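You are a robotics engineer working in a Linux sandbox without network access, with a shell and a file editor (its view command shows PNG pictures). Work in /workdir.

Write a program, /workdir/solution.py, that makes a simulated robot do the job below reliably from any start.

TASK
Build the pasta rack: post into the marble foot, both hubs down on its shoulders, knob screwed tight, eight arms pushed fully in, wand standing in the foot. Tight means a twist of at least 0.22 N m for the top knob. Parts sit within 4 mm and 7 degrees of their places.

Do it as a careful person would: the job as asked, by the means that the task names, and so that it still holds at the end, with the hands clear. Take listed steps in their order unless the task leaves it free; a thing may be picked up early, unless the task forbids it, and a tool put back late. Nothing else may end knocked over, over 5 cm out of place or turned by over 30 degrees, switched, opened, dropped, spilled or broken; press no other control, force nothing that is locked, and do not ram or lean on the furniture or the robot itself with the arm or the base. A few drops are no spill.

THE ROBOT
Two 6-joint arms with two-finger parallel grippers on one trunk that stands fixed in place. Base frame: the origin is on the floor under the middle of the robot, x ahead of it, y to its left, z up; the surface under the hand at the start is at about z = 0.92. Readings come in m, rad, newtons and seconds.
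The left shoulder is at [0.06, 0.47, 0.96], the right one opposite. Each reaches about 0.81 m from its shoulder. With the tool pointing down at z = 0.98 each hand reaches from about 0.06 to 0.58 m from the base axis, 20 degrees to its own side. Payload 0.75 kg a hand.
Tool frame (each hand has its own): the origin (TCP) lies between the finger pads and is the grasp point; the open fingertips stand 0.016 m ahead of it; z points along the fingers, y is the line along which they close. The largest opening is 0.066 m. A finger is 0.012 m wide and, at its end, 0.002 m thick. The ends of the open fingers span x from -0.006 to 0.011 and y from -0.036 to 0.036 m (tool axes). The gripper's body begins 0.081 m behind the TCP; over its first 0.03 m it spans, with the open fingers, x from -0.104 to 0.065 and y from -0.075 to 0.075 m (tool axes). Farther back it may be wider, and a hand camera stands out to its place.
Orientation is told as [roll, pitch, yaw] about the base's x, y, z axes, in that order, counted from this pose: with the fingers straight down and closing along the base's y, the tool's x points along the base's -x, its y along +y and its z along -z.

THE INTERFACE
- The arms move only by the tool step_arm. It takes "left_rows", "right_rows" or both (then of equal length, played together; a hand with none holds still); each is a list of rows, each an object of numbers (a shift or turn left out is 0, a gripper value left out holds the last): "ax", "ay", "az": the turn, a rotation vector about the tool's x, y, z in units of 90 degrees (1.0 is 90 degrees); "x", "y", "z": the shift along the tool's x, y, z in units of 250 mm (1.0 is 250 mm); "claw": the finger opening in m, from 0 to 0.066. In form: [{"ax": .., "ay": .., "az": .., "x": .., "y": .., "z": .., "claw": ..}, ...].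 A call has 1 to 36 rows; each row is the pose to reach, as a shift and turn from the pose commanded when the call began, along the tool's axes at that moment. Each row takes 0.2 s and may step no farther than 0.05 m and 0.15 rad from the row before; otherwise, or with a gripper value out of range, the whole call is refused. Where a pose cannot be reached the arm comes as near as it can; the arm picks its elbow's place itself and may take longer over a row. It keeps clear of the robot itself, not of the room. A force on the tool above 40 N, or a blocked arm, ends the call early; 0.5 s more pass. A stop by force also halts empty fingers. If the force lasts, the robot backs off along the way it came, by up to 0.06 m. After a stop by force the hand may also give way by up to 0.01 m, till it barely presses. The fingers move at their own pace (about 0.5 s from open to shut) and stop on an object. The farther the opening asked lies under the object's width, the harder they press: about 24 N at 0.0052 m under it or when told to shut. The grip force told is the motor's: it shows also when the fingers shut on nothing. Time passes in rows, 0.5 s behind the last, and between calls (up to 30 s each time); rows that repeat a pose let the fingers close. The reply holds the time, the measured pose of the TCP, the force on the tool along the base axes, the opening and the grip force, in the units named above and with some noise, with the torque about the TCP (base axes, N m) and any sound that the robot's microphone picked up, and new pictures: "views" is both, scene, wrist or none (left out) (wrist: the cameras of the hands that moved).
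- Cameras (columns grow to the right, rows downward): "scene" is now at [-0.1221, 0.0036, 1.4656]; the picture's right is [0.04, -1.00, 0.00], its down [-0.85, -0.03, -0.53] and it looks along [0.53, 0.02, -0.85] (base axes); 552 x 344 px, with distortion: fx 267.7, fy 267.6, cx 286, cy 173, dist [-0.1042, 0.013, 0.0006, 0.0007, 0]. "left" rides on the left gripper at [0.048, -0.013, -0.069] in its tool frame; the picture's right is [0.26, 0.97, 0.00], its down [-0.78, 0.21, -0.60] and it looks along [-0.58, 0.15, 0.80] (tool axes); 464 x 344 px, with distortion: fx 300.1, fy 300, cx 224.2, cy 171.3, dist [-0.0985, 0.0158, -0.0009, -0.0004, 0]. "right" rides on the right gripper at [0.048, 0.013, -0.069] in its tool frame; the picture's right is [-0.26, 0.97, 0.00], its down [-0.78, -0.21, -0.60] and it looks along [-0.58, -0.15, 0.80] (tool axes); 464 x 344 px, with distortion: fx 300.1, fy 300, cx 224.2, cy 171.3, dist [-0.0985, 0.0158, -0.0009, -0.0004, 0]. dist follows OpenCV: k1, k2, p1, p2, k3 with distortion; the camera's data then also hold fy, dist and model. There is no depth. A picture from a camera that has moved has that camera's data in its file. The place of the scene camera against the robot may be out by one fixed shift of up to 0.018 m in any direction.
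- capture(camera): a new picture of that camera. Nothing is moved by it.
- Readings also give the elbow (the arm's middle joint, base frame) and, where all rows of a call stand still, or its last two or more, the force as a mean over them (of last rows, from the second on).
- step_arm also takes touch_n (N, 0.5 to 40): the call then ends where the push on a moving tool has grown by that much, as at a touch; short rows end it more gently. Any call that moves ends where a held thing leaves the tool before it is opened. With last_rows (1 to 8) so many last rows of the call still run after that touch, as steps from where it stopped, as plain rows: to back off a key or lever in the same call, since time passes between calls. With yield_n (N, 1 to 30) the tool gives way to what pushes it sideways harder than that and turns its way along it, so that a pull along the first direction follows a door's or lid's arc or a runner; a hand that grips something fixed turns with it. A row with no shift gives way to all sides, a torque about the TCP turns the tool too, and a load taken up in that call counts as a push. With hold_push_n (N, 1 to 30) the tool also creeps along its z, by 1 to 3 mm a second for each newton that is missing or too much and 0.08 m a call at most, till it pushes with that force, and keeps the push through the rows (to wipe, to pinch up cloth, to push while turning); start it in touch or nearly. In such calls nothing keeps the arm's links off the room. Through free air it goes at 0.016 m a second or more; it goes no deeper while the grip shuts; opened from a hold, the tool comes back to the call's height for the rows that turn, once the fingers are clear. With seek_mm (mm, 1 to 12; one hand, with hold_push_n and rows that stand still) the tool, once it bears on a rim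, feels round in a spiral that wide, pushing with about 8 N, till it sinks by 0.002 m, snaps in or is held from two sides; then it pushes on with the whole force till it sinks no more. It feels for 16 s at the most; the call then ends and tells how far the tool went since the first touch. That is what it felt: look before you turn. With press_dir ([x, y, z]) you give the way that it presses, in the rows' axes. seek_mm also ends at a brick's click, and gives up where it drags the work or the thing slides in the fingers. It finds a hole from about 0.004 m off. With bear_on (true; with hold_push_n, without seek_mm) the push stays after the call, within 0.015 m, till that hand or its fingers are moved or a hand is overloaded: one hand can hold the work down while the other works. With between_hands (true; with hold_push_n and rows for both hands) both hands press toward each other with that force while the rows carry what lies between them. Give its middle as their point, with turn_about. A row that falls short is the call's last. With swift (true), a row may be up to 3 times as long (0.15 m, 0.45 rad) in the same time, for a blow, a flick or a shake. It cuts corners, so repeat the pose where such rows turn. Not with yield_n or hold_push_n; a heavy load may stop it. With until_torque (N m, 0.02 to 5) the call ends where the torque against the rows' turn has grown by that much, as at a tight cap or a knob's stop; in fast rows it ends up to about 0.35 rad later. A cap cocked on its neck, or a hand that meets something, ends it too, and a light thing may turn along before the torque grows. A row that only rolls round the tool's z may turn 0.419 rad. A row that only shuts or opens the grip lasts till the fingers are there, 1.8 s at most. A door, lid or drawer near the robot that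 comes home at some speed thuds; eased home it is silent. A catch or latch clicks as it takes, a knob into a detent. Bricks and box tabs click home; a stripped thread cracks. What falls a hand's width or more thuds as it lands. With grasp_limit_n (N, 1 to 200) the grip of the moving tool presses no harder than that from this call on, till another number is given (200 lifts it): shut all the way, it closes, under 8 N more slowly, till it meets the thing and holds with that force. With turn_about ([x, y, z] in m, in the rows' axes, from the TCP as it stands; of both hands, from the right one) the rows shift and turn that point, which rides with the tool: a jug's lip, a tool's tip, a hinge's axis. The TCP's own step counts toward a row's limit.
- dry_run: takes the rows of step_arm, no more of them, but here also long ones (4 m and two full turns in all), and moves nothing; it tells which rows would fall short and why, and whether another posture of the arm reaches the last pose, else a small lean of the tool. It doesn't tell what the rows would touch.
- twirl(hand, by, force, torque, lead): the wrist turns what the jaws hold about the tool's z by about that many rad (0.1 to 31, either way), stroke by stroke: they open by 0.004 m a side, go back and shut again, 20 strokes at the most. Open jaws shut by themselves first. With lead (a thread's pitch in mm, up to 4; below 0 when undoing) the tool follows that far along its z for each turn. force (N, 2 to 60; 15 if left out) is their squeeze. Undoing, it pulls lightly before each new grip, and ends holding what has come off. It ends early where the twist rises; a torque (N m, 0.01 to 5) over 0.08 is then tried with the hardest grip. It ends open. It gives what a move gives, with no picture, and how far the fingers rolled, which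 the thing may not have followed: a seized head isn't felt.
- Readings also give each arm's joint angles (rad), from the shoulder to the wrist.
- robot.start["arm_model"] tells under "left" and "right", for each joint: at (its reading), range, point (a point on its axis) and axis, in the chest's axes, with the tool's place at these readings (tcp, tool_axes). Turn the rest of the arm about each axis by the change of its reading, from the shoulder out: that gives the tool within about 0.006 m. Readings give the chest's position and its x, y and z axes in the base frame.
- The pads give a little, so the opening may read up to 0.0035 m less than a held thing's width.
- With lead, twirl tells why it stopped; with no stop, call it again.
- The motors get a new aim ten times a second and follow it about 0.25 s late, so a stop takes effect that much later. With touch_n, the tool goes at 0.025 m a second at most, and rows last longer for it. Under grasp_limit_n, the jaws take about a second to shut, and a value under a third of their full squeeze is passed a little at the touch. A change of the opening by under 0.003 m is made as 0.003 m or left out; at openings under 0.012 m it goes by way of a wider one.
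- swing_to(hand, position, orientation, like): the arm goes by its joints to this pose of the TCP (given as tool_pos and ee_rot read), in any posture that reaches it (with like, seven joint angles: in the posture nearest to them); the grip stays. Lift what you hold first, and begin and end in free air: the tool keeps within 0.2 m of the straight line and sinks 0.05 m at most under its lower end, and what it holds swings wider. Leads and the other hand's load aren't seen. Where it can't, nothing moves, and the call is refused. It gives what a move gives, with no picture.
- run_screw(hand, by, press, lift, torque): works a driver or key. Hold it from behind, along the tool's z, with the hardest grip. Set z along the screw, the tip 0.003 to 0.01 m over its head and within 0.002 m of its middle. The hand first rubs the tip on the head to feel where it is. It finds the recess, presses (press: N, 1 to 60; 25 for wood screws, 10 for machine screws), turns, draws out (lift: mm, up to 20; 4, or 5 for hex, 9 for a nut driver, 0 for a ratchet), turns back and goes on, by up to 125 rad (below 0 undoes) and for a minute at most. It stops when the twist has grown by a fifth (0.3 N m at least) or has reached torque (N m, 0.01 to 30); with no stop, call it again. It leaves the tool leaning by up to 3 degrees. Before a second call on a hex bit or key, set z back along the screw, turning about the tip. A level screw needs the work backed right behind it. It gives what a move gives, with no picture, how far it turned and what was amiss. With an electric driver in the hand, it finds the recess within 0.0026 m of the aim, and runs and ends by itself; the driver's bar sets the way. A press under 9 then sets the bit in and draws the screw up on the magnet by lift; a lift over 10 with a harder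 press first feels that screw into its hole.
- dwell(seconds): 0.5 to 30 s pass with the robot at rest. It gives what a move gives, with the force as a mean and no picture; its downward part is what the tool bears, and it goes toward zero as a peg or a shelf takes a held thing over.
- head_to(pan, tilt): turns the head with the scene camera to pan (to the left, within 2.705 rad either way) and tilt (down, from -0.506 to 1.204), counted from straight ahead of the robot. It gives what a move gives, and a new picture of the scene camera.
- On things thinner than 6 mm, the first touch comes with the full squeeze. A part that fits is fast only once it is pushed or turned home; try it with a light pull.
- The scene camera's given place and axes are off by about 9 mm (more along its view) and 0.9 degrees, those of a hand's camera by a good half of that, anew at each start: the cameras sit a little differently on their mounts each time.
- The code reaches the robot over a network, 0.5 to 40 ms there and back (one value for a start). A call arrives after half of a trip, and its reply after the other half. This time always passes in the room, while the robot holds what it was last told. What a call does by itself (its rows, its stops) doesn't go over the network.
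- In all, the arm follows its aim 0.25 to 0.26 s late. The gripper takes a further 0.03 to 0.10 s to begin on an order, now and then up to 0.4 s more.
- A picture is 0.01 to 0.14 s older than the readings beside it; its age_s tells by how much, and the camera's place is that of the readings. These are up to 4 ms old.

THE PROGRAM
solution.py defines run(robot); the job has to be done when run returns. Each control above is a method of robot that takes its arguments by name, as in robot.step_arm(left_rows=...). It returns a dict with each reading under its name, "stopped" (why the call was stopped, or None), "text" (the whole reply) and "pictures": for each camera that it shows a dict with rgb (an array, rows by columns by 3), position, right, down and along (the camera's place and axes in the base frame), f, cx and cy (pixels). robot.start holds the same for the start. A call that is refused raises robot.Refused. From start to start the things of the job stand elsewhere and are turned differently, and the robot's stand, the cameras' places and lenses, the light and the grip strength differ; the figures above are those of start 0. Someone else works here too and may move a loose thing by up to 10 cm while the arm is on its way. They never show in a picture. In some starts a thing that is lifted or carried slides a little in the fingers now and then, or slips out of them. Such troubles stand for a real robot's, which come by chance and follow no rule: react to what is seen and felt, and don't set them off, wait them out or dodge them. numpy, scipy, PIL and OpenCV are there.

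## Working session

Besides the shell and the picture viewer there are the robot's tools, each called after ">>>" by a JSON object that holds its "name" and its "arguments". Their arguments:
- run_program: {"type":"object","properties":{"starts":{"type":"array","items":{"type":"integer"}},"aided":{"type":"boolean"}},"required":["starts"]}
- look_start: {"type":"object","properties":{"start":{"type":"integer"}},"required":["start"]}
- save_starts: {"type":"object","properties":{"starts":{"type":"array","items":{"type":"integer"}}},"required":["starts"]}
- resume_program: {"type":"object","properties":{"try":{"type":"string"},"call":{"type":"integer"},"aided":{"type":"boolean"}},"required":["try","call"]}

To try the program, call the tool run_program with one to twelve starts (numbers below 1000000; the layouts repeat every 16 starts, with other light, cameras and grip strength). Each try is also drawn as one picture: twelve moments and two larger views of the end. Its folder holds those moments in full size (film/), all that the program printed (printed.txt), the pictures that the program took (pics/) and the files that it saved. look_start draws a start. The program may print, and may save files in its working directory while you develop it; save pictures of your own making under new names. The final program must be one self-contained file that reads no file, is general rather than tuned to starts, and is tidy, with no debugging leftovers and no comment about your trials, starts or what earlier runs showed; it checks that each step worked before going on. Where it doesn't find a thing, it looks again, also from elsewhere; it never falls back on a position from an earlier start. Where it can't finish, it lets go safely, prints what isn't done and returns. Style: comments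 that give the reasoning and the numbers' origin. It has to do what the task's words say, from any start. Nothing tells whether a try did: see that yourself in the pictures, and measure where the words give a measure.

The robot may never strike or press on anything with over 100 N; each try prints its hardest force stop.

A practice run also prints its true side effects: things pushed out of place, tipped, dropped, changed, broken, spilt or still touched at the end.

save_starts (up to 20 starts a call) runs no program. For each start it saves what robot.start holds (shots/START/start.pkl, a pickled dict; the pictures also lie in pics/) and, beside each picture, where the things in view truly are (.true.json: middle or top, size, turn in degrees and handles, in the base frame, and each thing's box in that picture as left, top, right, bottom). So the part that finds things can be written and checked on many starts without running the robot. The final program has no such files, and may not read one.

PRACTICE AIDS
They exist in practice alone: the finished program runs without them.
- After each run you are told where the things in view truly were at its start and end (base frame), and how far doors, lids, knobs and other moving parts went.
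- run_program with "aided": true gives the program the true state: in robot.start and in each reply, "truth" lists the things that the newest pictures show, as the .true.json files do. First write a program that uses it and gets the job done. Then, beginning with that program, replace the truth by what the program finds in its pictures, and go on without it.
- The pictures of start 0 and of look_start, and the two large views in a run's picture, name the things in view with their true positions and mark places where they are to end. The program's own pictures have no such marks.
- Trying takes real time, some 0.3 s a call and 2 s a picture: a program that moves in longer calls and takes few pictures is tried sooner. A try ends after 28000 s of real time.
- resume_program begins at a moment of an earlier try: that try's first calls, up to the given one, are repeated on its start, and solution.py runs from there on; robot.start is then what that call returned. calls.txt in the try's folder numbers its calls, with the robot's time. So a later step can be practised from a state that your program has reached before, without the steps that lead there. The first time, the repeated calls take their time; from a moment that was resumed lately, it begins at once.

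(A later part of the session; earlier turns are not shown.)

```bash
cd /workdir; cat src/i_hands.py
```

```text
# ---------------------------------------------------------------------------------------------
# Handling: going places, watching, picking up, handing over and putting in.
# ---------------------------------------------------------------------------------------------

Choice = namedtuple('Choice', 'score arm grips grip tool q placed', defaults=[None])
HOME = np.array([-0.1, -0.6, 1.75, 0.0, 1.7, 0.0])      # folded over the arm's own side of the table
BACK = pose((0, 0, -0.05))      # from where the fingers go in, and to where they draw back
LIFT = 0.065 * UP
HAND_OVER_COST, PUT_DOWN_COST = 0.7, 2.0      # against scores of 1 (barely) to 3 (with ease)


class Lost(Stuck):
    def __init__(self, thing):
        super().__init__(f'the {thing.name} is not where it was')
        self.thing = thing


class Hands:
    def __init__(self, robot):
        self.robot, self.random, self.belief = robot, np.random.default_rng(0), Belief()
        self.arms = [Arm(self.belief, 'left'), Arm(self.belief, 'right')]
        self.motion = Motion(robot, self.arms)
        self.kit = Kit(self.belief)
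        self.things = self.kit.parts
        self.eyes = Eyes(robot, self.belief, self.arms, self.things, self.random)
        self.headroom = 0.09        # kept free over the whole table, for what isn't known of it
        self.kept_free = []         # boxes that one arm is about to pass through while the other watches
        self.whim = 0.0             # chance in the choice of grips, so that a new try isn't the same

    def other(self, arm):
        return self.arms[arm is self.arms[0]]

    def held(self, arm):
        return [thing for thing in self.things if thing.parent is arm]

    # ----- going places -----

    def space(self, arm, width=None, loads=None, touched=(), without=(), alone=False, high=False):
        """What is in an arm's way. Alone: as if the other arm had made room; high: with headroom."""
        mate = self.other(arm)
        obstacles = [boxes_of(WORKTOP, pose(high * self.headroom * UP)), boxes_of(ROOM, np.eye(4)), *self.kept_free]
        if not any(thing.pose()[0, 3] > 0.5 and thing.parent is None for thing in touched):
            obstacles.append(boxes_of(BACK_ROW, np.eye(4)))
        obstacles += [boxes_of(thing.shape, thing.pose()) for thing in self.things
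                      if thing.known and thing not in (*touched, *without) and thing.parent not in (arm, alone and mate)]
        obstacles.append(boxes_of(PLINTH, mate.shoulder) if alone else arm_boxes(mate, mate.q, mate.width))
        if loads is None:
            loads = [(thing.shape, thing.local()) for thing in self.held(arm)]
        return Space(arm, obstacles, arm.width if width is None else width, loads,
                     [boxes_of(thing.shape, thing.pose()) for thing in touched])

    def make_room(self, arm, postures, width=None, loads=None):
        """Send the other arm home if it is near any of these postures."""
        near, free = (self.space(arm, width, loads, alone=alone) for alone in (False, True))
        mate = self.other(arm)
        near.obstacles = arm_boxes(mate, mate.q, mate.width)
        if (near.gaps(postures) < np.clip(free.gaps(postures), 0.025, 0.03)).any():
            self.go(mate, HOME, shoo=False)

    def go(self, arm, q, width=None, shoo=True):
        """Go to a posture by a free way; the fingers take their new width on it."""
        widest = max(arm.width, width or 0)
        ends = np.array([arm.q, q])
        high = (self.space(arm, widest, high=True).gaps(ends) >= np.minimum(self.space(arm, widest).gaps(ends), 3 * MM)).all()
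        for margin in (0.022, 0.012, 0.006):
            way = self.space(arm, widest, high=high and margin > 0.02).route(arm.q, q, margin, self.random)
            if way:
                arm.claw = width or arm.claw
                return self.motion.travel(arm, way)
            if shoo:
                self.go(self.other(arm), HOME, shoo=False)
        raise Stuck(f'no free way for the {arm.name} arm')

    def rate(self, arm, stations):
        """Score tool poses. Each station is (its n tool poses, the space there); the arm has to go
        through all in one posture. Gives the indices that work, their first postures and scores."""
        q = arm.solve(stations[0][0]).reshape(-1, 6)
        index = np.arange(len(q)) // 2
        first, ease = q, arm.ease(q)
        passed = []
        for tools, _ in stations:
            keep = ease > 0.02
            index, first, passed = index[keep], first[keep], [p[keep] for p in passed]
            q = arm.solve_near(tools[index], q[keep])
            ease, passed = np.minimum(ease[keep], arm.ease(q)), passed + [q]
        gap = np.where(ease > 0.02, FAR, -1.0)
        for q, (_, space) in zip(passed, stations):
            if (gap > 0).any():
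                gap[gap > 0] = np.minimum(gap[gap > 0], space.gaps(q[gap > 0], fine=3))
        keep = gap > 3 * MM
        score = np.sqrt(np.minimum(gap[keep] / 0.02, 1)) * 1.5 + np.sqrt(np.minimum(ease[keep] / 0.35, 1)) * 1.5
        score += self.whim * self.random.normal(size=len(score))
        return index[keep], first[keep], score - 0.15 * abs(first[keep] - arm.q) @ SWEEP

    def choices(self, arm, part, grips_, tools, stations):
        """The best choice for each grip, of tool poses (likenesses x grips)."""
        tools = tools.reshape(-1, 4, 4)
        index, q, score = self.rate(arm, stations(tools))
        grip = index % len(grips_.poses)
        best = {}
        for k in np.argsort(score):
            best[grip[k]] = Choice(score[k] - grips_.costs[grip[k]], arm, grips_, grip[k], tools[index[k]], q[k])
        return best

    def pick_choices(self, arm, part, grips_, level=True):
        tools = part.pose() @ part.alike[:, None] @ grips_.poses
        # The pads have to come level at what lies on something, or they would tilt it.
        tools[(abs(tools[..., 2, 1]) > 0.1) & level, :3, 3] = np.nan
        space = self.space(arm, grips_.opening, (), touched=[part], alone=True)
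        return self.choices(arm, part, grips_, tools, lambda T: [
            (T @ BACK @ BACK, space), (T @ BACK, space), (T @ pose((0, 0, -0.02)), space), (T, space), (shifted(T, LIFT), space)])

    def seat_choices(self, arm, part, seat, grips_):
        goal = seat.parent.pose() @ seat.local
        out = goal[:3, 2] * (seat.gates[0] + 0.02)
        space = self.space(arm, grips_.opening, (), without=[part], alone=True)
        choices = self.choices(arm, part, grips_, goal @ part.alike[:, None] @ grips_.poses, lambda T: [
            (shifted(T, out), space), (shifted(T, out / 2), space), (T, space), (T @ BACK, space)])
        # The nearer the grip is to the end that goes in, the less a small turn in the fingers matters.
        return {k: choice._replace(score=choice.score - 6 * norm(carry(inverse(choice.tool) @ goal, seat.mouth)))
                for k, choice in choices.items()}

    # ----- watching -----

    def watch(self, arm, thing, other, point, enough, most=3, knocks=(0, 3)):
        """Look with a free hand from the most telling sides, till the thing's place against the
        other is known well enough at this point. Gives the things that were seen."""
        things, seen = [t for t in (thing, other) if isinstance(t, Thing)], set()
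        for count in range(most):
            rows = self.eyes.doubt_between(thing, other, point)
            if len(seen) == len(things) and self.eyes.doubt(rows) < enough:
                break
            if arm.claw < WIDE_OPEN and self.space(arm, WIDE_OPEN).gaps(arm.q)[0] > 3 * MM:
                self.motion.fingers(arm, WIDE_OPEN, 1)
            camera, postures = self.eyes.camera(arm), self.viewpoints(arm, point)
            if count:
                postures = postures[abs(postures - arm.q) @ SWEEP > 0.12]
            if not len(postures):
                break
            left = [self.eyes.doubt_after(camera, arm, q, things, rows) for q in postures]
            costs = np.log(np.maximum(left, 0.7 * enough)) + 0.25 * abs(postures - arm.q) @ SWEEP
            self.go(arm, postures[costs.argmin()], WIDE_OPEN, shoo=False)
            seen.update(self.eyes.look(arm, things, knocks))
        return seen

    def viewpoints(self, arm, point, distances=(0.14, 0.26), count=100):
        """Free postures whose camera has the point in the clear part of its picture."""
        n = 3000
        out = unit(self.random.normal(size=(n, 3)) + 0.5 * UP)
        cameras = pose(point + self.random.uniform(*distances, (n, 1)) * out, axes_along(-out, self.random.normal(size=(n, 3))))
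        q = arm.solve(cameras @ turn('x', -self.random.uniform(0.05, 0.3, n)) @ inverse(arm.lens())).reshape(-1, 6)
        q = q[arm.ease(q) > 0]
        q = q[np.argsort(abs(q - arm.q) @ SWEEP * self.random.uniform(0, 1, len(q)))][:8 * count]
        return q[self.space(arm, WIDE_OPEN, high=True).gaps(q) > 0.018][:count] if len(q) else q

    def glance(self):
        """Ask the head's camera whether something has been moved. An arm may hide a part from it,
        so only a part that shows elsewhere counts. Nothing else is learnt from so far away."""
        eyes = self.eyes
        view = eyes.capture(eyes.head)
        for part in self.things:
            members = [part] if part.stuff else [other for other in self.things if other.parent is part]
            fits = [eyes.match(view, member, 1)[0] for member in members if part.known and part.parent is None]
            if any(fits) and np.mean([fit.quality for fit in fits if fit]) < eyes.GOOD:
                take_back, before = eyes.remember(), part.centre()
                if find(eyes, view, part) and 8 * MM < norm(part.centre() - before) < 0.15:
                    raise Stuck(f'the {part.name} has been moved')
                take_back()

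    # ----- gripping -----

    def grasp(self, arm, part, choice):
        """Shut the fingers. The pads centre and square the part; the rest of its pose stays."""
        self.motion.fingers(arm, 0.0, 5)
        if abs(arm.width + 1.5 * MM - choice.grips.width) > 3 * MM:
            self.motion.fingers(arm, choice.grips.opening)
            raise Stuck(f'the fingers shut to {arm.width / MM:.0f} mm, not on the {part.name}')
        arm.held_width, arm.opening = arm.width, choice.grips.opening
        nominal = inverse(choice.tool) @ choice.placed
        slip = twist_between(np.eye(4), inverse(arm.pose()) @ part.pose() @ inverse(nominal)) * [1, 0, 1, 0, 1, 0]
        local = twisted(np.eye(4), slip) @ nominal
        part.put(arm, local, spread((0.7, 0.2, 0.7), (0.5, 1.2, 0.5)), spread((1, 0.1, 1), (0.25, 2, 0.25)), inverse(local))
        part.seat, part.home = None, False

    def close_in(self, arm, part, choice):
        """From its stand-off, bring the open fingers round a part, as that is seen on the way."""
        grip = inverse(choice.placed) @ choice.tool
        snug = choice.grips.opening - choice.grips.width < 4 * MM
        for attempt in range(4):
            # Just short of where the fingertips come level with the part.
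            short = pose((0, 0, -self.clearance(part, grip, choice.grips)))
            self.motion.glide(arm, part.pose() @ grip @ short)
            if snug or attempt:
                self.sighted(arm, part)
            self.motion.settle(arm, part.pose() @ grip @ short, 0.4 * MM if snug else 1.2 * MM, tries=7)
            self.motion.glide(arm, part.pose() @ grip, 0.005, hold=1, learn=0)
            if self.motion.miss(arm, part.pose() @ grip) < 3.5 * MM:
                self.motion.settle(arm, part.pose() @ grip, 1.2 * MM, tries=2)
                return self.grasp(arm, part, choice._replace(placed=part.pose(), tool=part.pose() @ grip))
            self.motion.glide(arm, part.pose() @ grip @ short @ pose((0, 0, -0.005)), learn=0)
            part.loosen(2)
        raise Stuck(f'the fingers do not get round the {part.name}')

    @staticmethod
    def clearance(part, grip, grips_):
        backs = np.arange(0.01, 0.05, 0.002)
        fingers = hand_boxes(grip @ pose(-backs[:, None] * UP), grips_.width - 4 * MM)[1]
        return backs[min((gaps_between(fingers, boxes_of(part.shape, np.eye(4))) < 2 * MM).sum(), len(backs) - 1)]

    def sighted(self, arm, part):
        if not self.eyes.look(arm, [part], (0, 3, 9)):
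            raise Lost(part)

    def take(self, part, choice):
        """Grip a part where it is."""
        arm, grip = choice.arm, inverse(part.pose()) @ choice.tool
        self.make_room(arm, np.array([choice.q, self.posture(arm, choice.tool, choice.q)]), WIDE_OPEN)
        postures = np.array([choice.q, self.posture(arm, choice.tool @ BACK, choice.q)])
        self.go(arm, choice.q, WIDE_OPEN if self.space(arm, WIDE_OPEN).gaps(postures).min() > 0.008 else choice.grips.opening)
        self.glance()
        self.motion.glide(arm, choice.tool @ BACK, 0.02)
        self.sighted(arm, part)
        arm.claw = choice.grips.opening
        self.close_in(arm, part, choice._replace(placed=part.pose(), tool=part.pose() @ grip))

    def pick(self, part, choice):
        self.take(part, choice)
        self.motion.glide(choice.arm, shifted(choice.arm.pose(), LIFT))
        self.check_held(choice.arm, part)

    def check_held(self, arm, part):
        if arm.width < arm.held_width - 3 * MM:
            part.lose()
            raise Stuck(f'the {part.name} has slipped out of the fingers')

    def offers(self, part, local, holding, wishes):
        """The ways in which the other hand gets past the one that holds the part at local with one
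        of these grips: (the wish, the taker's pose in the giver's frame, its merit)."""
        offers = []
        giver = joined([boxes for T, width in ((np.eye(4), holding.width), (np.eye(4), holding.opening), (BACK, holding.opening))
                        for boxes in hand_boxes(T, width)])
        for wish in wishes:
            tools = local @ part.alike @ wish.grips.poses[wish.grip]
            gap = np.full(len(tools), FAR)
            for T, width in ((np.eye(4), wish.grips.width), (np.eye(4), wish.grips.opening), (BACK, wish.grips.opening)):
                if (gap > 0).any():
                    gap[gap > 0] = np.minimum(gap[gap > 0], gaps_between(joined(hand_boxes(tools[gap > 0] @ T, width)), giver))
            offers += [(wish, T, wish.score + np.sqrt(min(g / 0.012, 1)) - 1) for T, g in zip(tools, gap) if g > 3 * MM]
        return offers

    def meeting(self, part, wishes):
        """Postures for both arms in which the other takes the part with one of the wished grips."""
        giver, taker, local = part.parent, self.other(part.parent), part.local()
        offers = self.offers(part, local, self.actual_grip(part), wishes)
        if not offers:
            return None
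        n = 40000
        merit, relative = np.array([o[2] for o in offers]), np.array([o[1] for o in offers])
        odds = np.exp(3 * (merit - merit.max()))
        which = self.random.choice(len(offers), n, p=odds / odds.sum())
        # Over the table, so that what slips there doesn't fall off it.
        gives = pose(self.random.uniform((0.28, -0.25, 1.0), (0.45, 0.25, 1.2), (n, 3)), Rotation.random(n, self.random).as_matrix())
        takes = gives @ relative[which]
        keep = (gives[:, 1, 2] * giver.side > 0) & (takes[:, 1, 2] * taker.side > 0)
        gives, takes, which = gives[keep], takes[keep], which[keep]
        keep = (giver.ease(giver.solve(gives)).max(1) > 0.15) & (taker.ease(taker.solve(takes)).max(1) > 0.15)
        gives, takes, which = gives[keep][:500], takes[keep][:500], which[keep][:500]
        giving, taking = self.space(giver, alone=True), self.space(taker, WIDE_OPEN, (), alone=True)
        first = self.rate(giver, [(gives, giving), (gives @ BACK, giving)])
        second = self.rate(taker, [(takes @ BACK, taking), (takes, taking)])
        i, j = np.nonzero(first[0][:, None] == second[0])
        scores = first[2][i] + second[2][j] + merit[which[first[0][i]]]
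        for k in np.argsort(-scores)[:30]:
            index, q_give, q_take = first[0][i[k]], first[1][i[k]], second[1][j[k]]
            q_at = taker.solve_near(takes[index], q_take)
            frames = taker.frames(np.array([q_take, q_at]))
            links_ = joined([boxes_of(UPPER_ARM, frames[1]), boxes_of(FOREARM, frames[2])])
            if gaps_between(links_, arm_boxes(giver, q_give, giver.width)).min() > 0.03:
                return q_give, offers[which[index]][0]._replace(tool=takes[index], q=q_take, placed=gives[index] @ local)
        return None

    def hand_over(self, part, q_give, choice):
        giver, taker = part.parent, choice.arm
        grip = inverse(choice.placed) @ choice.tool
        self.make_room(giver, q_give)
        self.go(giver, q_give)
        self.check_held(giver, part)
        part.loosen(1)
        self.eyes.look(giver, [part], (0, 3, 9))
        self.go(taker, self.posture(taker, part.pose() @ grip @ BACK, choice.q), choice.grips.opening, shoo=False)
        self.sighted(taker, part)
        self.close_in(taker, part, choice._replace(placed=part.pose(), tool=part.pose() @ grip))
        self.let_go(giver)
        self.check_held(taker, part)

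    def posture(self, arm, tool, like):
        q = arm.solve_near(tool, like)
        if np.isnan(q).any():
            raise Stuck(f'out of the {arm.name} arm\'s reach')
        return q

    def let_go(self, arm):
        self.motion.fingers(arm, arm.opening)
        self.motion.glide(arm, arm.pose() @ BACK, 0.008)

    def actual_grip(self, part):
        arm = part.parent
        return Grips(inverse(part.local())[None], np.zeros(1), arm.width, arm.opening)

    def best_pick(self, part, places):
        """The pick that does best together with what follows it: seating, a hand-over or a new pick."""
        def value(pick):
            return pick.score + max(c.score - PUT_DOWN_COST * (c.arm is not pick.arm or c.grips is not pick.grips or c.grip != pick.grip)
                                    for c in places)
        picks = [c for arm in self.arms for g in part.grips for c in self.pick_choices(arm, part, g).values()]
        best = max(picks, key=value, default=None)
        worth = value(best) if best else -np.inf
        for pick in sorted(picks, key=lambda c: -c.score)[:12]:
            wishes = [c for c in places if c.arm is not pick.arm and pick.score + c.score - HAND_OVER_COST > worth][:20]
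            for _, _, merit in self.offers(part, inverse(pick.grips.poses[pick.grip]), pick.grips, wishes):
                if pick.score + merit - HAND_OVER_COST > worth:
                    best, worth = pick, pick.score + merit - HAND_OVER_COST
        return best, worth

    def put_down(self, part, places=()):
        """Lay a part down; if it is still to go to one of these places, where it is best picked for that."""
        arm, local, n = part.parent, part.local(), 300
        spots = pose(self.random.uniform((0.3, -0.5, 0), (0.48, 0.5, 0), (n, 3))) @ turn('z', self.random.uniform(0, 2 * np.pi, n))
        options = []
        for support, lying in [self.kit.perches(part)] + [(None, spots @ resting) for resting in part.restings[:2]]:
            others = [boxes_of(t.shape, t.pose()) for t in self.things if t.known and t not in (part, support)]
            lying = lying[gaps_between(boxes_of(part.shape, lying), joined(others)) > 0.015]
            lying = (lying[:, None] @ part.alike).reshape(-1, 4, 4)
            lying = self.random.permutation(lying)[:1000]
            tools, space = lying @ inverse(local), self.space(arm, arm.opening, (), alone=True)
            index, q, score = self.rate(arm, [(shifted(tools, LIFT), space), (tools, space), (tools @ BACK, space)])
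            for k in np.argsort(-score)[:40:8]:
                take_back = self.eyes.remember()
                part.lay(lying[index[k]], 1)
                options.append((score[k] + 0.3 * bool(support) + (self.best_pick(part, places)[1] if places else 0), lying[index[k]], q[k]))
                take_back()
        if not options:
            raise Stuck(f'no place to put the {part.name} down')
        _, T, q = max(options, key=lambda option: option[0])
        self.make_room(arm, np.array([q, self.posture(arm, T @ inverse(local), q)]))
        self.go(arm, q)
        self.check_held(arm, part)
        self.motion.glide(arm, shifted(T @ inverse(part.local()), 8 * MM * UP), hold=1)
        self.motion.glide(arm, shifted(T @ inverse(part.local()), -1.5 * MM * UP), 0.003, hold=1, learn=0)
        part.lay(T, 2)
        self.let_go(arm)

    def fetch(self, part, seat):
        """Get the part into a hand that can put it in its seat. Gives the choice for that."""
        places = sorted((c for arm in self.arms for g in part.grips for c in self.seat_choices(arm, part, seat, g).values()),
                        key=lambda c: -c.score)
        if not places:
            raise Stuck(f'neither hand reaches the seat of the {part.name}')
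        for changes in range(4):
            if part.parent not in self.arms:
                choice, _ = self.best_pick(part, places)
                if not choice:
                    raise Stuck(f'neither hand can take the {part.name}')
                self.pick(part, choice)
            own = self.seat_choices(part.parent, part, seat, self.actual_grip(part)).get(0)
            least = own.score + HAND_OVER_COST + 0.3 + changes if own else -np.inf
            meeting = self.meeting(part, [c for c in places if c.arm is not part.parent and c.score > least][:30])
            if meeting:
                self.hand_over(part, *meeting)
            elif own:
                return own
            else:
                self.put_down(part, places)
        raise Stuck(f'no grip to put the {part.name} in with')
```

```bash
cd /workdir; cat src/f_vision.py src/g_finding.py
```

```text
# ---------------------------------------------------------------------------------------------
# Seeing. A part is measured by fitting the edges of its shape to the edges in a picture.
# ---------------------------------------------------------------------------------------------

class Camera:
    """A lens at a pose, with what stands in its view; a View has a picture as well."""

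    def __init__(self, picture, T, solids, fingers=()):
        self.focal, self.centre = np.array([picture['f'], picture['fy']]), np.array([picture['cx'], picture['cy']])
        self.dist, self.size = np.array(picture['dist'], float), np.array(picture['rgb'].shape[1::-1])
        self.pose, self.solids = T, solids
        self.free = np.ones(self.size[::-1], np.uint8)
        for hull in fingers:
            X = np.vstack([np.linspace(a, b, 7) for a in hull for b in hull])
            X = X[abs(X[:, :2]).max(1) < 1.5 * X[:, 2]]
            if len(X):
                cv2.fillConvexPoly(self.free, cv2.convexHull(self.project(X).astype(np.int32)), 0)
        self.free = cv2.erode(self.free, np.ones((5, 5), np.uint8))

    def project(self, X):
        a, b = np.moveaxis(np.clip(X[..., :2] / np.maximum(X[..., 2:], 1e-3), -1.6, 1.6), -1, 0)
        k1, k2, p1, p2 = self.dist[:4]
        r2 = a * a + b * b
        bulge = 1 + k1 * r2 + k2 * r2 * r2
        return self.centre + self.focal * np.stack([a * bulge + 2 * p1 * a * b + p2 * (r2 + 2 * a * a),
                                                    b * bulge + p1 * (r2 + 2 * b * b) + 2 * p2 * a * b], -1)

    def rays(self, uv):
        K = np.array([[self.focal[0], 0, self.centre[0]], [0, self.focal[1], self.centre[1]], [0, 0, 1]])
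        flat = cv2.undistortPointsIter(np.array(uv, float).reshape(-1, 1, 2), K, self.dist, None, None, (3, 20, 1e-8))
        return np.c_[flat[:, 0], np.ones(len(flat))]

    def shows(self, uv, masked=True):
        inside = ((uv > 3) & (uv < self.size - 4)).all(-1)
        column, row = np.moveaxis(np.where(inside[..., None], uv + 0.5, 0).astype(int), -1, 0)
        return inside & (self.free[row, column] > 0) if masked else inside

    @staticmethod
    def hidden(X, boxes, halves, rounds):
        """Whether the sight lines to these points pass through a box or drum (all in camera axes)."""
        back = inverse(boxes)
        eye, line = back[:, None, :3, 3], X @ np.swapaxes(back[:, :3, :3], 1, 2)
        line, halves = np.where(abs(line) < 1e-9, 1e-9, line), halves[:, None] - 0.3 * MM
        enter, leave = (-np.sign(line) * halves - eye) / line, (np.sign(line) * halves - eye) / line
        a, b = (line[..., :2] ** 2).sum(-1), (line[..., :2] * eye[..., :2]).sum(-1)
        root = np.sqrt(np.maximum(b * b - a * ((eye[..., :2] ** 2).sum(-1) - halves[..., 0] ** 2), 0))
        enter = np.maximum(enter.max(-1), np.where(rounds[:, None], (-b - root) / a, -np.inf))
        leave = np.minimum(leave.min(-1), np.where(rounds[:, None], (-b + root) / a, np.inf))
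        return ((enter < leave) & (enter < 1) & (enter > 0)).any(0)

    def screens(self, thing):
        """The boxes of everything but this thing, in camera axes."""
        others = [(shape, inverse(self.pose) @ T) for owner, shape, T in self.solids if owner is not thing]
        return (np.concatenate([T @ shape.boxes for shape, T in others]),
                np.concatenate([shape.halves for shape, _ in others]),
                np.concatenate([shape.rounds for shape, _ in others]))

    def marks(self, shape, T, screens, masked=True):
        """The visible edge points of a shape at T (camera axes): the points, their pixels, their
        normals there and how far (px) a twist of the shape moves them along these."""
        points, tangents = shape.outline(inverse(T)[:3, 3])
        X = carry(T, points)
        uv = self.project(X)
        keep = (X[:, 2] > 0.02) & self.shows(uv, masked)
        if masked:
            keep[keep] = ~self.hidden(X[keep], *screens)
            if shape.profile is None:
                keep[keep] = ~self.hidden(X[keep], T @ shape.boxes, shape.halves, shape.rounds)
        points, tangents, X, uv = points[keep], tangents[keep], X[keep], uv[keep]
        slopes = (self.project(X[:, None] + 1e-5 * T[:3, :3].T) - uv[:, None]) / 1e-5
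        run = (tangents[..., None] * slopes).sum(1)
        normals = unit(run[:, ::-1] * [1, -1])
        # Two edges within 3 px of each other blur into one, and one seen end-on has no direction.
        step = uv - uv[:, None]
        off, along = abs((step * normals[:, None]).sum(2)), abs((step * unit(run)[:, None]).sum(2))
        crowded = (off > 0.5 + 0.3 * along) & (off < 3) & (along < 6) & (abs(normals @ normals.T) > 0.97)
        keep = ~crowded.any(1) & (norm(run) * X[:, 2] > 0.3 * self.focal[0])
        push = (slopes * normals[:, None]).sum(2)
        return points[keep], uv[keep], normals[keep], np.c_[push, np.cross(points, push)][keep]

    def jitter(self, shape, T):
        """What one picture can't tell of a pose, as blur and bevels shift all edges by some 0.25 px."""
        middle = shape.points.mean(0)
        X = carry(T, middle)
        sight, pixel = unit(X) @ T[:3, :3], 0.25 * norm(X) / self.focal[0]
        cov = np.diag([(0.1 * MM) ** 2 + (0.5 * pixel) ** 2] * 3 + [(0.1 * DEG) ** 2] * 3)
        cov[:3, :3] += np.outer(sight, sight) * (pixel * norm(X) / shape.girth) ** 2
        return adjoint(pose(middle)) @ cov @ adjoint(pose(middle)).T


class View(Camera):
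    EDGE = 0.4          # px by which a single edge point may be off
    MARGIN = 120        # px round the edge maps, so that a search may run over the picture's rim

    def __init__(self, picture, T, solids, fingers=()):
        super().__init__(picture, T, solids, fingers)
        self.raw = picture['rgb']
        self.image = cv2.GaussianBlur(self.raw.astype(np.float32), (0, 0), 0.6)
        self.maps = None

    def edges(self, uv, normals, reach):
        """The offset (px) along each normal to the likeliest edge, and that edge's strength."""
        offsets = np.arange(-reach - 1, reach + 1.01, 0.5)
        grid = uv[:, None] + offsets[:, None] * normals[:, None]
        colours = sum(cv2.remap(self.image, (grid + k * (normals[:, ::-1] * [1, -1])[:, None]).astype(np.float32), None,
                                cv2.INTER_CUBIC, borderMode=cv2.BORDER_REPLICATE) for k in (-1, 0, 1)) / 3
        steep, offsets = norm(colours[:, 2:] - colours[:, :-2]), offsets[2:-2]
        before, at, after = steep[:, :-2], steep[:, 1:-1], steep[:, 2:]
        merit = ((at >= before) & (at > after)) * np.sqrt(at) * np.exp(-0.5 * (offsets / (0.8 * reach)) ** 2)
        best = np.arange(len(uv)), merit.argmax(1)
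        bend = np.minimum(before[best] - 2 * at[best] + after[best], -1e-9)
        return (offsets[best[1]] + 0.5 * np.clip(0.5 * (before[best] - after[best]) / bend, -1, 1),
                at[best] * (merit[best] > 0))

    def edge_maps(self):
        """How clear an edge of each of 8 directions is at each pixel, above its surroundings."""
        if self.maps is None:
            smooth = cv2.GaussianBlur(self.image, (0, 0), 1.1)
            right, down = cv2.Sobel(smooth, -1, 1, 0) / 8, cv2.Sobel(smooth, -1, 0, 1) / 8
            maps = []
            for a in np.arange(8) * np.pi / 8:
                c, s = np.float32(np.cos(a)), np.float32(np.sin(a))
                steep = np.maximum(norm(right * c + down * s) - norm(down * c - right * s), 0)
                steep /= steep + 4
                maps.append(np.pad((steep - cv2.blur(steep, (15, 15))) * self.free, self.MARGIN))
            self.maps = np.array(maps)
        return self.maps

    def best_shift(self, maps, layers, uv, reach):
        """The shift, within reach px, at which these pixels score highest in their layers."""
        corner = np.clip(np.round(uv).astype(int) + self.MARGIN - reach, 0, self.size + 2 * (self.MARGIN - reach) - 1)
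        windows = np.lib.stride_tricks.sliding_window_view(maps, (2 * reach + 1,) * 2, (1, 2))
        scores = windows[layers, corner[:, 1], corner[:, 0]].sum(0)
        row, column = np.unravel_index(scores.argmax(), scores.shape)
        return scores[row, column], np.array([column, row]) - reach

    def search(self, shape, T, cov, marks, random):
        """Twists of T, drawn from its doubt, at which the shape's edges fall on the picture's."""
        points, uv, normals, moves = (m[::len(m) // 130 + 1] for m in marks)
        doubt = np.sqrt(((moves @ cov) * moves).sum(1)).max()
        if doubt < 1.2:
            return [np.zeros(6)]
        slopes = (self.project(np.array([carry(twisted(T, 1e-4 * e), points) for e in np.eye(6)])) - uv) / 1e-4
        drift = slopes.mean(1).T
        gain = cov @ drift.T @ np.linalg.inv(drift @ cov @ drift.T + 0.25 * np.eye(2))
        layers = np.round(heading(normals) / (np.pi / 8)).astype(int) % 8
        # Round by round, ever more closely about the best few of the round before.
        best, share = np.zeros((1, 6)), 1.0
        while share * doubt > 1.2 and share > 0.03:
            draws = random.multivariate_normal(np.zeros(6), cov * share ** 2, int(np.clip(25 * doubt * share, 40, 400)), method='eigh')
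            draws[:len(best)] = 0
            twists, found = best[np.arange(len(draws)) % len(best)] + draws, []
            for twist, placed in zip(twists, twisted(T, twists)):
                score, shift = self.best_shift(self.edge_maps(), layers, self.project(carry(placed, points)),
                                               int(min(2 * doubt * share ** 1.5 + 1, 20)))
                twist = twist + gain @ shift
                found.append((score - 0.1 * twist @ np.linalg.solve(cov, twist), twist))
            best = []
            for _, twist in sorted(found, key=lambda f: -f[0])[:60]:
                if len(best) < 12 and all(abs(moves @ (twist - other)).max() > 2.5 for other in best):
                    best.append(twist)
            best, share = np.array(best), share * 0.35
        return [np.zeros(6), *best[:6]]

    def refine(self, shape, T, cov, twist, screens, masked, reaches):
        """Fit by Gauss-Newton, from a twist of T whose doubt is cov."""
        prior = np.linalg.inv(cov)
        for reach in reaches:
            _, uv, normals, moves = self.marks(shape, twisted(T, twist), screens, masked)
            if len(uv) < 8:
                return None
            offsets, strength = self.edges(uv, normals, reach)
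            for _ in range(3):
                weights = (np.maximum(1 - (offsets / (0.9 * reach)) ** 2, 0) ** 2 / (1 + (offsets / (0.25 * reach)) ** 2)
                           * strength / (strength + 8) / (self.EDGE * reach / 2) ** 2)
                information = moves.T @ (weights[:, None] * moves)
                step = np.linalg.solve(information + prior, moves.T @ (weights * offsets) - prior @ twist)
                twist, offsets = twist + step, offsets - moves @ step
        met = np.exp(-(offsets / 0.8) ** 2) * strength ** 2 / (strength ** 2 + 4 ** 2)
        surprise = twist @ prior @ twist
        return Fit(twist, information, met.mean(), len(met), surprise, (met - 0.4).sum() - 0.25 * surprise)

    def fit(self, shape, T, cov, screens, random, masked=True):
        marks = self.marks(shape, T, screens, masked)
        if len(marks[0]) < 10:
            return None
        starts = self.search(shape, T, cov, marks, random)
        reaches = (5, 4, 3, 2, 2) if len(starts) > 1 else (3, 2, 2)
        fits = [self.refine(shape, T, cov, twist, screens, masked, reaches) for twist in starts]
        return max(filter(None, fits), key=lambda fit: fit.merit, default=None)


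Fit = namedtuple('Fit', 'twist information quality count surprise merit')


class Eyes:
    GOOD = 0.55         # the share of a shape's edges that must be met; clutter alone meets about 0.35

    def __init__(self, robot, belief, arms, things, random):
        self.robot, self.belief, self.arms, self.things, self.random = robot, belief, arms, things, random
        self.head = Thing(belief, 'scene', None)
        self.lenses = dict(robot.start['pictures'])

    def place_head(self, picture):
        u, _, v = np.linalg.svd(np.transpose([picture['right'], picture['down'], picture['along']]))
        self.head.put(None, pose(picture['position'], u @ v), spread(12, 0.7))

    def remember(self):
        """Gives a function that takes back all that is learnt from now on."""
        mean, cov, notes = self.belief.mean.copy(), self.belief.cov.copy(), [dict(vars(thing)) for thing in self.things]

        def take_back():
            self.belief.mean, self.belief.cov = mean.copy(), cov.copy()
            for thing, note in zip(self.things, notes):
                vars(thing).update(note)
        return take_back

    def solids(self, eye):
        solids = [(thing, thing.shape, thing.pose()) for thing in self.things if thing.known]
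        for arm in self.arms:
            if arm is not eye:
                frames = arm.frames(arm.q)
                solids += [(None, UPPER_ARM, frames[1]), (None, FOREARM, frames[2]), (None, GRIPPER, frames[-1]),
                           (None, arm.fingers.shape, frames[-1])]
        return solids

    def camera(self, eye, picture=None, masked=True):
        """The view of an arm's camera or the head's; without a picture, only its geometry."""
        kind, picture = (View, picture) if picture else (Camera, self.lenses[eye.name])
        hulls = [carry(inverse(eye.lens()), hull) for hull in eye.fingers.shape.hulls] if masked and eye is not self.head else []
        camera = kind(picture, self.viewpoint(eye)[0], self.solids(eye), hulls)
        camera.eye = eye
        return camera

    def viewpoint(self, eye, q=None):
        """The pose of a camera, and how that follows the belief."""
        if eye is self.head:
            return eye.pose(), eye.jacobian()
        T, J = eye.pose(q) @ eye.lens(), eye.jacobian(q)
        J[:, eye.mount] = adjoint(T)
        return T, J

    def relation(self, eye, thing, share=1.0):
        """A thing's pose in a camera's axes, and how that follows the belief, in the thing's axes."""
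        camera, J = self.viewpoint(eye)
        T = thing.pose()
        return inverse(camera) @ T, adjoint(inverse(T)) @ (thing.jacobian() - share * J)

    def match(self, view, thing, knocks=0, guessed=None):
        """Fit a thing that may have had some knocks. Gives the fit (or None), the pose in the
        camera's axes that it started from, and that pose's doubt. Guessed: a thing whose place was
        read off this same picture. That shares most of the camera's error, and proves nothing."""
        view.pose, view.solids = self.viewpoint(view.eye)[0], self.solids(view.eye)
        T, J = self.relation(view.eye, thing, 0.25 if guessed else 1)
        cov = J @ self.belief.cov @ J.T + view.jitter(thing.shape, T) + knocks ** 2 * thing.play
        own = thing is getattr(view.eye, 'fingers', None)
        return view.fit(thing.shape, T, cov, view.screens(thing), self.random, masked=not own), T, cov

    def measure(self, view, thing, knocks=0, guessed=None):
        """Learn from a thing's fit if that is good. Gives whether it is; None if it is out of sight."""
        belief, eye = self.belief, view.eye
        fit, T, cov = self.match(view, thing, knocks, guessed)
        if fit is None:
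            return None
        # The black fingers have few edges, but clear ones.
        if fit.quality < (0.8 if thing.name == 'fingers' else self.GOOD + 2 / fit.count) or fit.surprise > 25:
            return False
        jitter = view.jitter(thing.shape, T)
        thing.loosen(knocks)
        if guessed:
            guessed.loosen(60)
        # Take the prior out of the fit again, and go over it anew as long as the belief moves far.
        seen, pull, before = twisted(T, fit.twist), np.linalg.solve(cov, fit.twist), belief.mean.copy()
        for _ in range(1 if norm(fit.twist[3:]) < 0.5 * DEG else 3):
            T, J = self.relation(eye, thing)
            cov = J @ belief.cov @ J.T + jitter
            gain = belief.cov @ J.T @ np.linalg.inv(np.eye(6) + fit.information @ cov)
            belief.mean = before + gain @ (pull + fit.information @ (twist_between(T, seen) + J @ (belief.mean - before)))
        belief.cov -= gain @ fit.information @ J @ belief.cov
        belief.cov = (belief.cov + belief.cov.T) / 2
        view.pose = self.viewpoint(eye)[0]
        return True

    def capture(self, eye):
        """A new view. A hand's own fingers show in it, and tell how its camera sits."""
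        picture = self.robot.capture(camera=eye.name)['pictures'][eye.name]
        if eye is not self.head:
            self.measure(self.camera(eye, picture, masked=False), eye.fingers)
        return self.camera(eye, picture)

    def look(self, eye, wanted=(), knocks=(0, 3)):
        """Take a picture and measure all that it shows. Gives those of the wanted things that were
        seen; these alone are searched for farther off as well."""
        view = self.capture(eye)
        seen = [thing for thing in wanted if any(self.measure(view, thing, k) for k in knocks)]
        for thing in self.things:
            if thing.known and thing not in wanted and len(thing.shape.points) and self.worth_it(eye, thing):
                self.measure(view, thing)
        self.view = view
        return seen

    def worth_it(self, eye, thing):
        """Far things are too small to learn from, and are better not mistaken for their neighbours."""
        return norm(self.relation(eye, thing)[0][:3, 3]) < (0.25 + 4 * thing.shape.girth)

    def doubt_between(self, thing, other, point):
        """The rows that give, from the belief, the error of a thing against another at a point."""
        J = adjoint(pose(-point)) @ (thing.jacobian() - other.jacobian())
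        return np.vstack([J[:3], 0.03 * J[3:]])

    def doubt(self, rows):
        return np.sqrt(np.trace(rows @ self.belief.cov @ rows.T))

    def doubt_after(self, camera, eye, q, things, rows):
        """The doubt in those rows that would be left after a picture from this posture."""
        camera.pose, own = self.viewpoint(eye, q)
        J, information, jitter = [], [], []
        for thing in things:
            T = inverse(camera.pose) @ thing.pose()
            moves = camera.marks(thing.shape, T, camera.screens(thing))[3]
            J.append(adjoint(inverse(thing.pose())) @ (thing.jacobian() - own))
            information.append(moves.T @ moves * (len(moves) >= 14) * 0.5 / View.EDGE ** 2)
            jitter.append(camera.jitter(thing.shape, T))
        J, information, cov = np.vstack(J), block_diag(*information), self.belief.cov.copy()
        cov[eye.slop, eye.slop] += np.diag(eye.SLOP ** 2)
        link, spread_ = rows @ cov @ J.T, J @ cov @ J.T + block_diag(*jitter)
        learnt = link @ np.linalg.solve(np.eye(len(J)) + information @ spread_, information @ link.T)
        return np.sqrt(np.trace(rows @ cov @ rows.T - learnt))
# ---------------------------------------------------------------------------------------------
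# Finding. Colour proposes places on the table; the fit of the edges decides between them.
# ---------------------------------------------------------------------------------------------

def ramp(value, low, high):
    return np.clip((value - low) / (high - low), 0, 1)


class Plan:
    """A picture as a map of the table, in cells of 3 mm, as far as the arms reach."""
    CELL = 3 * MM
    GRID = np.stack(np.meshgrid(np.arange(0.2, 0.71, CELL), np.arange(-0.72, 0.72, CELL), indexing='ij'), -1)

    def __init__(self, view):
        self.view = view
        uv, shown = self.pixels(TABLE)
        logs = np.log(view.image + 8)
        near = shown & (self.GRID[..., 0] > 0.26) & (self.GRID[..., 0] < 0.55) & (abs(self.GRID[..., 1]) < 0.55)
        table = cv2.remap(logs, uv, None, cv2.INTER_LINEAR)[near if near.any() else shown]
        # Told as ratios to the orange table's, colours hardly change with exposure and colour cast.
        red, green, blue = np.moveaxis(logs - np.median(table, 0), -1, 0)
        self.stuffs = {'marble': ramp(blue - red, 0.35, 0.6) * ramp(green, 0.0, 0.3),
                       'pale': ramp(1.2 * green - red, 0.07, 0.2) * ramp(green, -0.1, 0.2),
                       'dark': (ramp(red + 0.45 * blue - 1.6 * green, 0.06, 0.17)
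                                * ramp(blue - red, 0.55, 0.35) * ramp(red - green, 0.55, 0.4)),
                       'red': ramp(red - green, 0.25, 0.45)}

    def pixels(self, height):
        X = carry(inverse(self.view.pose), np.dstack([self.GRID, np.full(self.GRID.shape[:2], height)]))
        uv = self.view.project(X)
        return uv.astype(np.float32), (X[..., 2] > 0.02) & (abs(X[..., :2]).max(-1) < 1.5 * X[..., 2]) & self.view.shows(uv)

    def outline(self, solids):
        """The pixels that these (shape, pose) cover."""
        mask = np.zeros(self.view.free.shape, np.uint8)
        for shape, T in solids:
            for corners in shape.corners(inverse(self.view.pose) @ T):
                if (corners[:, 2] > 0.02).all():
                    cv2.fillConvexPoly(mask, cv2.convexHull(np.round(self.view.project(corners) * 8).astype(np.int32)), 1, shift=3)
        return mask

    def unexplained(self, stuff, members):
        others = [(shape, T) for owner, shape, T in self.view.solids if owner not in members and getattr(owner, 'stuff', 1)]
        return self.stuffs[stuff] * (1 - cv2.dilate(self.outline(others), np.ones((3, 3))))

    def spots(self, members, count):
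        """The likeliest shifts and turns on the table for these things together: {thing: its
        pose about the origin}. Each is scored by its colour within its outline, less that round it."""
        corners = {thing: thing.shape.corners(T) for thing, T in members.items()}
        points = np.vstack([c.reshape(-1, 3) for c in corners.values()])
        low, high, radius = points[:, 2].min(), points[:, 2].max(), norm(points[:, :2]).max()
        uv, shown = self.pixels((low + high) / 2)
        maps = {stuff: cv2.remap(self.unexplained(stuff, members).astype(np.float32), uv, None, cv2.INTER_LINEAR) * shown
                for stuff in {thing.stuff for thing in members}}
        gap = int(0.4 * (high - low) / self.CELL)       # seen at a slant, its sides stand out by about this
        half = int(radius / self.CELL) + gap + 4
        best, yaws = np.full(shown.shape, -1.0), np.zeros(shown.shape)
        for yaw in np.arange(0, 2 * np.pi, 6 * MM / radius):
            score = 0
            for stuff, map_ in maps.items():
                inside = np.zeros((2 * half + 1,) * 2, np.uint8)
                for box in (box for thing in members if thing.stuff == stuff for box in corners[thing]):
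                    cells = carry(turn('z', yaw), box)[:, 1::-1] / self.CELL + half
                    cv2.fillConvexPoly(inside, cv2.convexHull(np.round(cells * 8).astype(np.int32)), 1, shift=3)
                near, far = (cv2.dilate(inside, np.ones((3, 3)), iterations=n).astype(np.float32) for n in (gap, gap + 3))
                kernel = inside / inside.sum() - (far - near) / (far - near).sum()
                score = score + cv2.filter2D(map_, -1, kernel.astype(np.float32), borderType=cv2.BORDER_REPLICATE) / len(maps)
            yaws[score > best], best = yaw, np.maximum(best, score)
        found = []
        best[(self.GRID[..., 0] < 0.23) | (self.GRID[..., 0] > 0.68)] = -1
        while len(found) < count and best.max() > 0.12:
            cell = np.unravel_index(best.argmax(), best.shape)
            found.append((best[cell], pose(np.r_[self.GRID[cell], 0]) @ turn('z', yaws[cell])))
            best[norm(self.GRID - self.GRID[cell]) < 0.025] = -1
        return found

    def contrast(self, thing, T):
        """The same score in the picture itself, for a pose that has been fitted."""
        inside = self.outline([(thing.shape, T)])
        around = cv2.dilate(inside, np.ones((9, 9))) - cv2.dilate(inside, np.ones((3, 3)))
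        stuff = self.unexplained(thing.stuff, [thing])
        return np.sum(stuff * inside) / max(inside.sum(), 1) - np.sum(stuff * around) / max(around.sum(), 1)

    def darkness(self, point):
        """How dark a spot is against the 9 mm round it, from 0 to 1."""
        ring = point + 0.011 * spins(8)[:, :3, 0]
        uv = self.view.project(carry(inverse(self.view.pose), np.vstack([point + 0.002 * spins(8)[:, :3, 0], ring])))
        grey = cv2.remap(self.view.image, uv[None].astype(np.float32), None, cv2.INTER_LINEAR)[0].sum(1)
        return 1 - grey[:8].mean() / np.median(grey[8:]) if self.view.shows(uv).all() else 0.0


def find(eyes, view, part, askew=0):
    """Search the table for a part, with what it carries. If it isn't there it is left unknown."""
    part.lose()
    view.pose, view.solids = eyes.viewpoint(view.eye)[0], eyes.solids(view.eye)
    plan, found = Plan(view), []
    load = [other for other in eyes.things if other.parent is part]
    for resting in part.restings[:None if askew else 1]:
        members = {part: resting} if part.stuff else {other: resting @ other.local() for other in load}
        for score, spot in plan.spots(members, 5):
            if not part.stuff:
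                found.append((score + 0.7, spot @ resting))
                continue
            for T in spot @ spins(2) @ resting:
                part.lay(T, 6, askew)
                fit = eyes.match(view, part, guessed=part)[0]
                if fit and fit.quality > eyes.GOOD:
                    contrast = plan.contrast(part, twisted(T, fit.twist))
                    found.append((fit.quality - 2 / fit.count + 0.5 * contrast - 0.004 * fit.surprise, T))
    for score, T in sorted(found, key=lambda f: -f[0]):
        part.lay(T, 6 if part.stuff else 3, askew)
        if score > 0.8 and any(eyes.measure(view, member, guessed=part) for member in members):
            if part.name != 'foot':
                return True
            # Only the wand's hole tells the foot's corners apart. It is dark by 0.4, a vein by 0.1.
            turns = part.pose() @ spins(4)
            holes = [plan.darkness(carry(T, np.array([*WAND_HOLE, FOOT_TOP]) * MM)) for T in turns]
            part.lay(turns[np.argmax(holes)], 2)
            if max(holes) > 0.22 and eyes.measure(view, part, guessed=part):
                return True
    part.lose()
    return False
```

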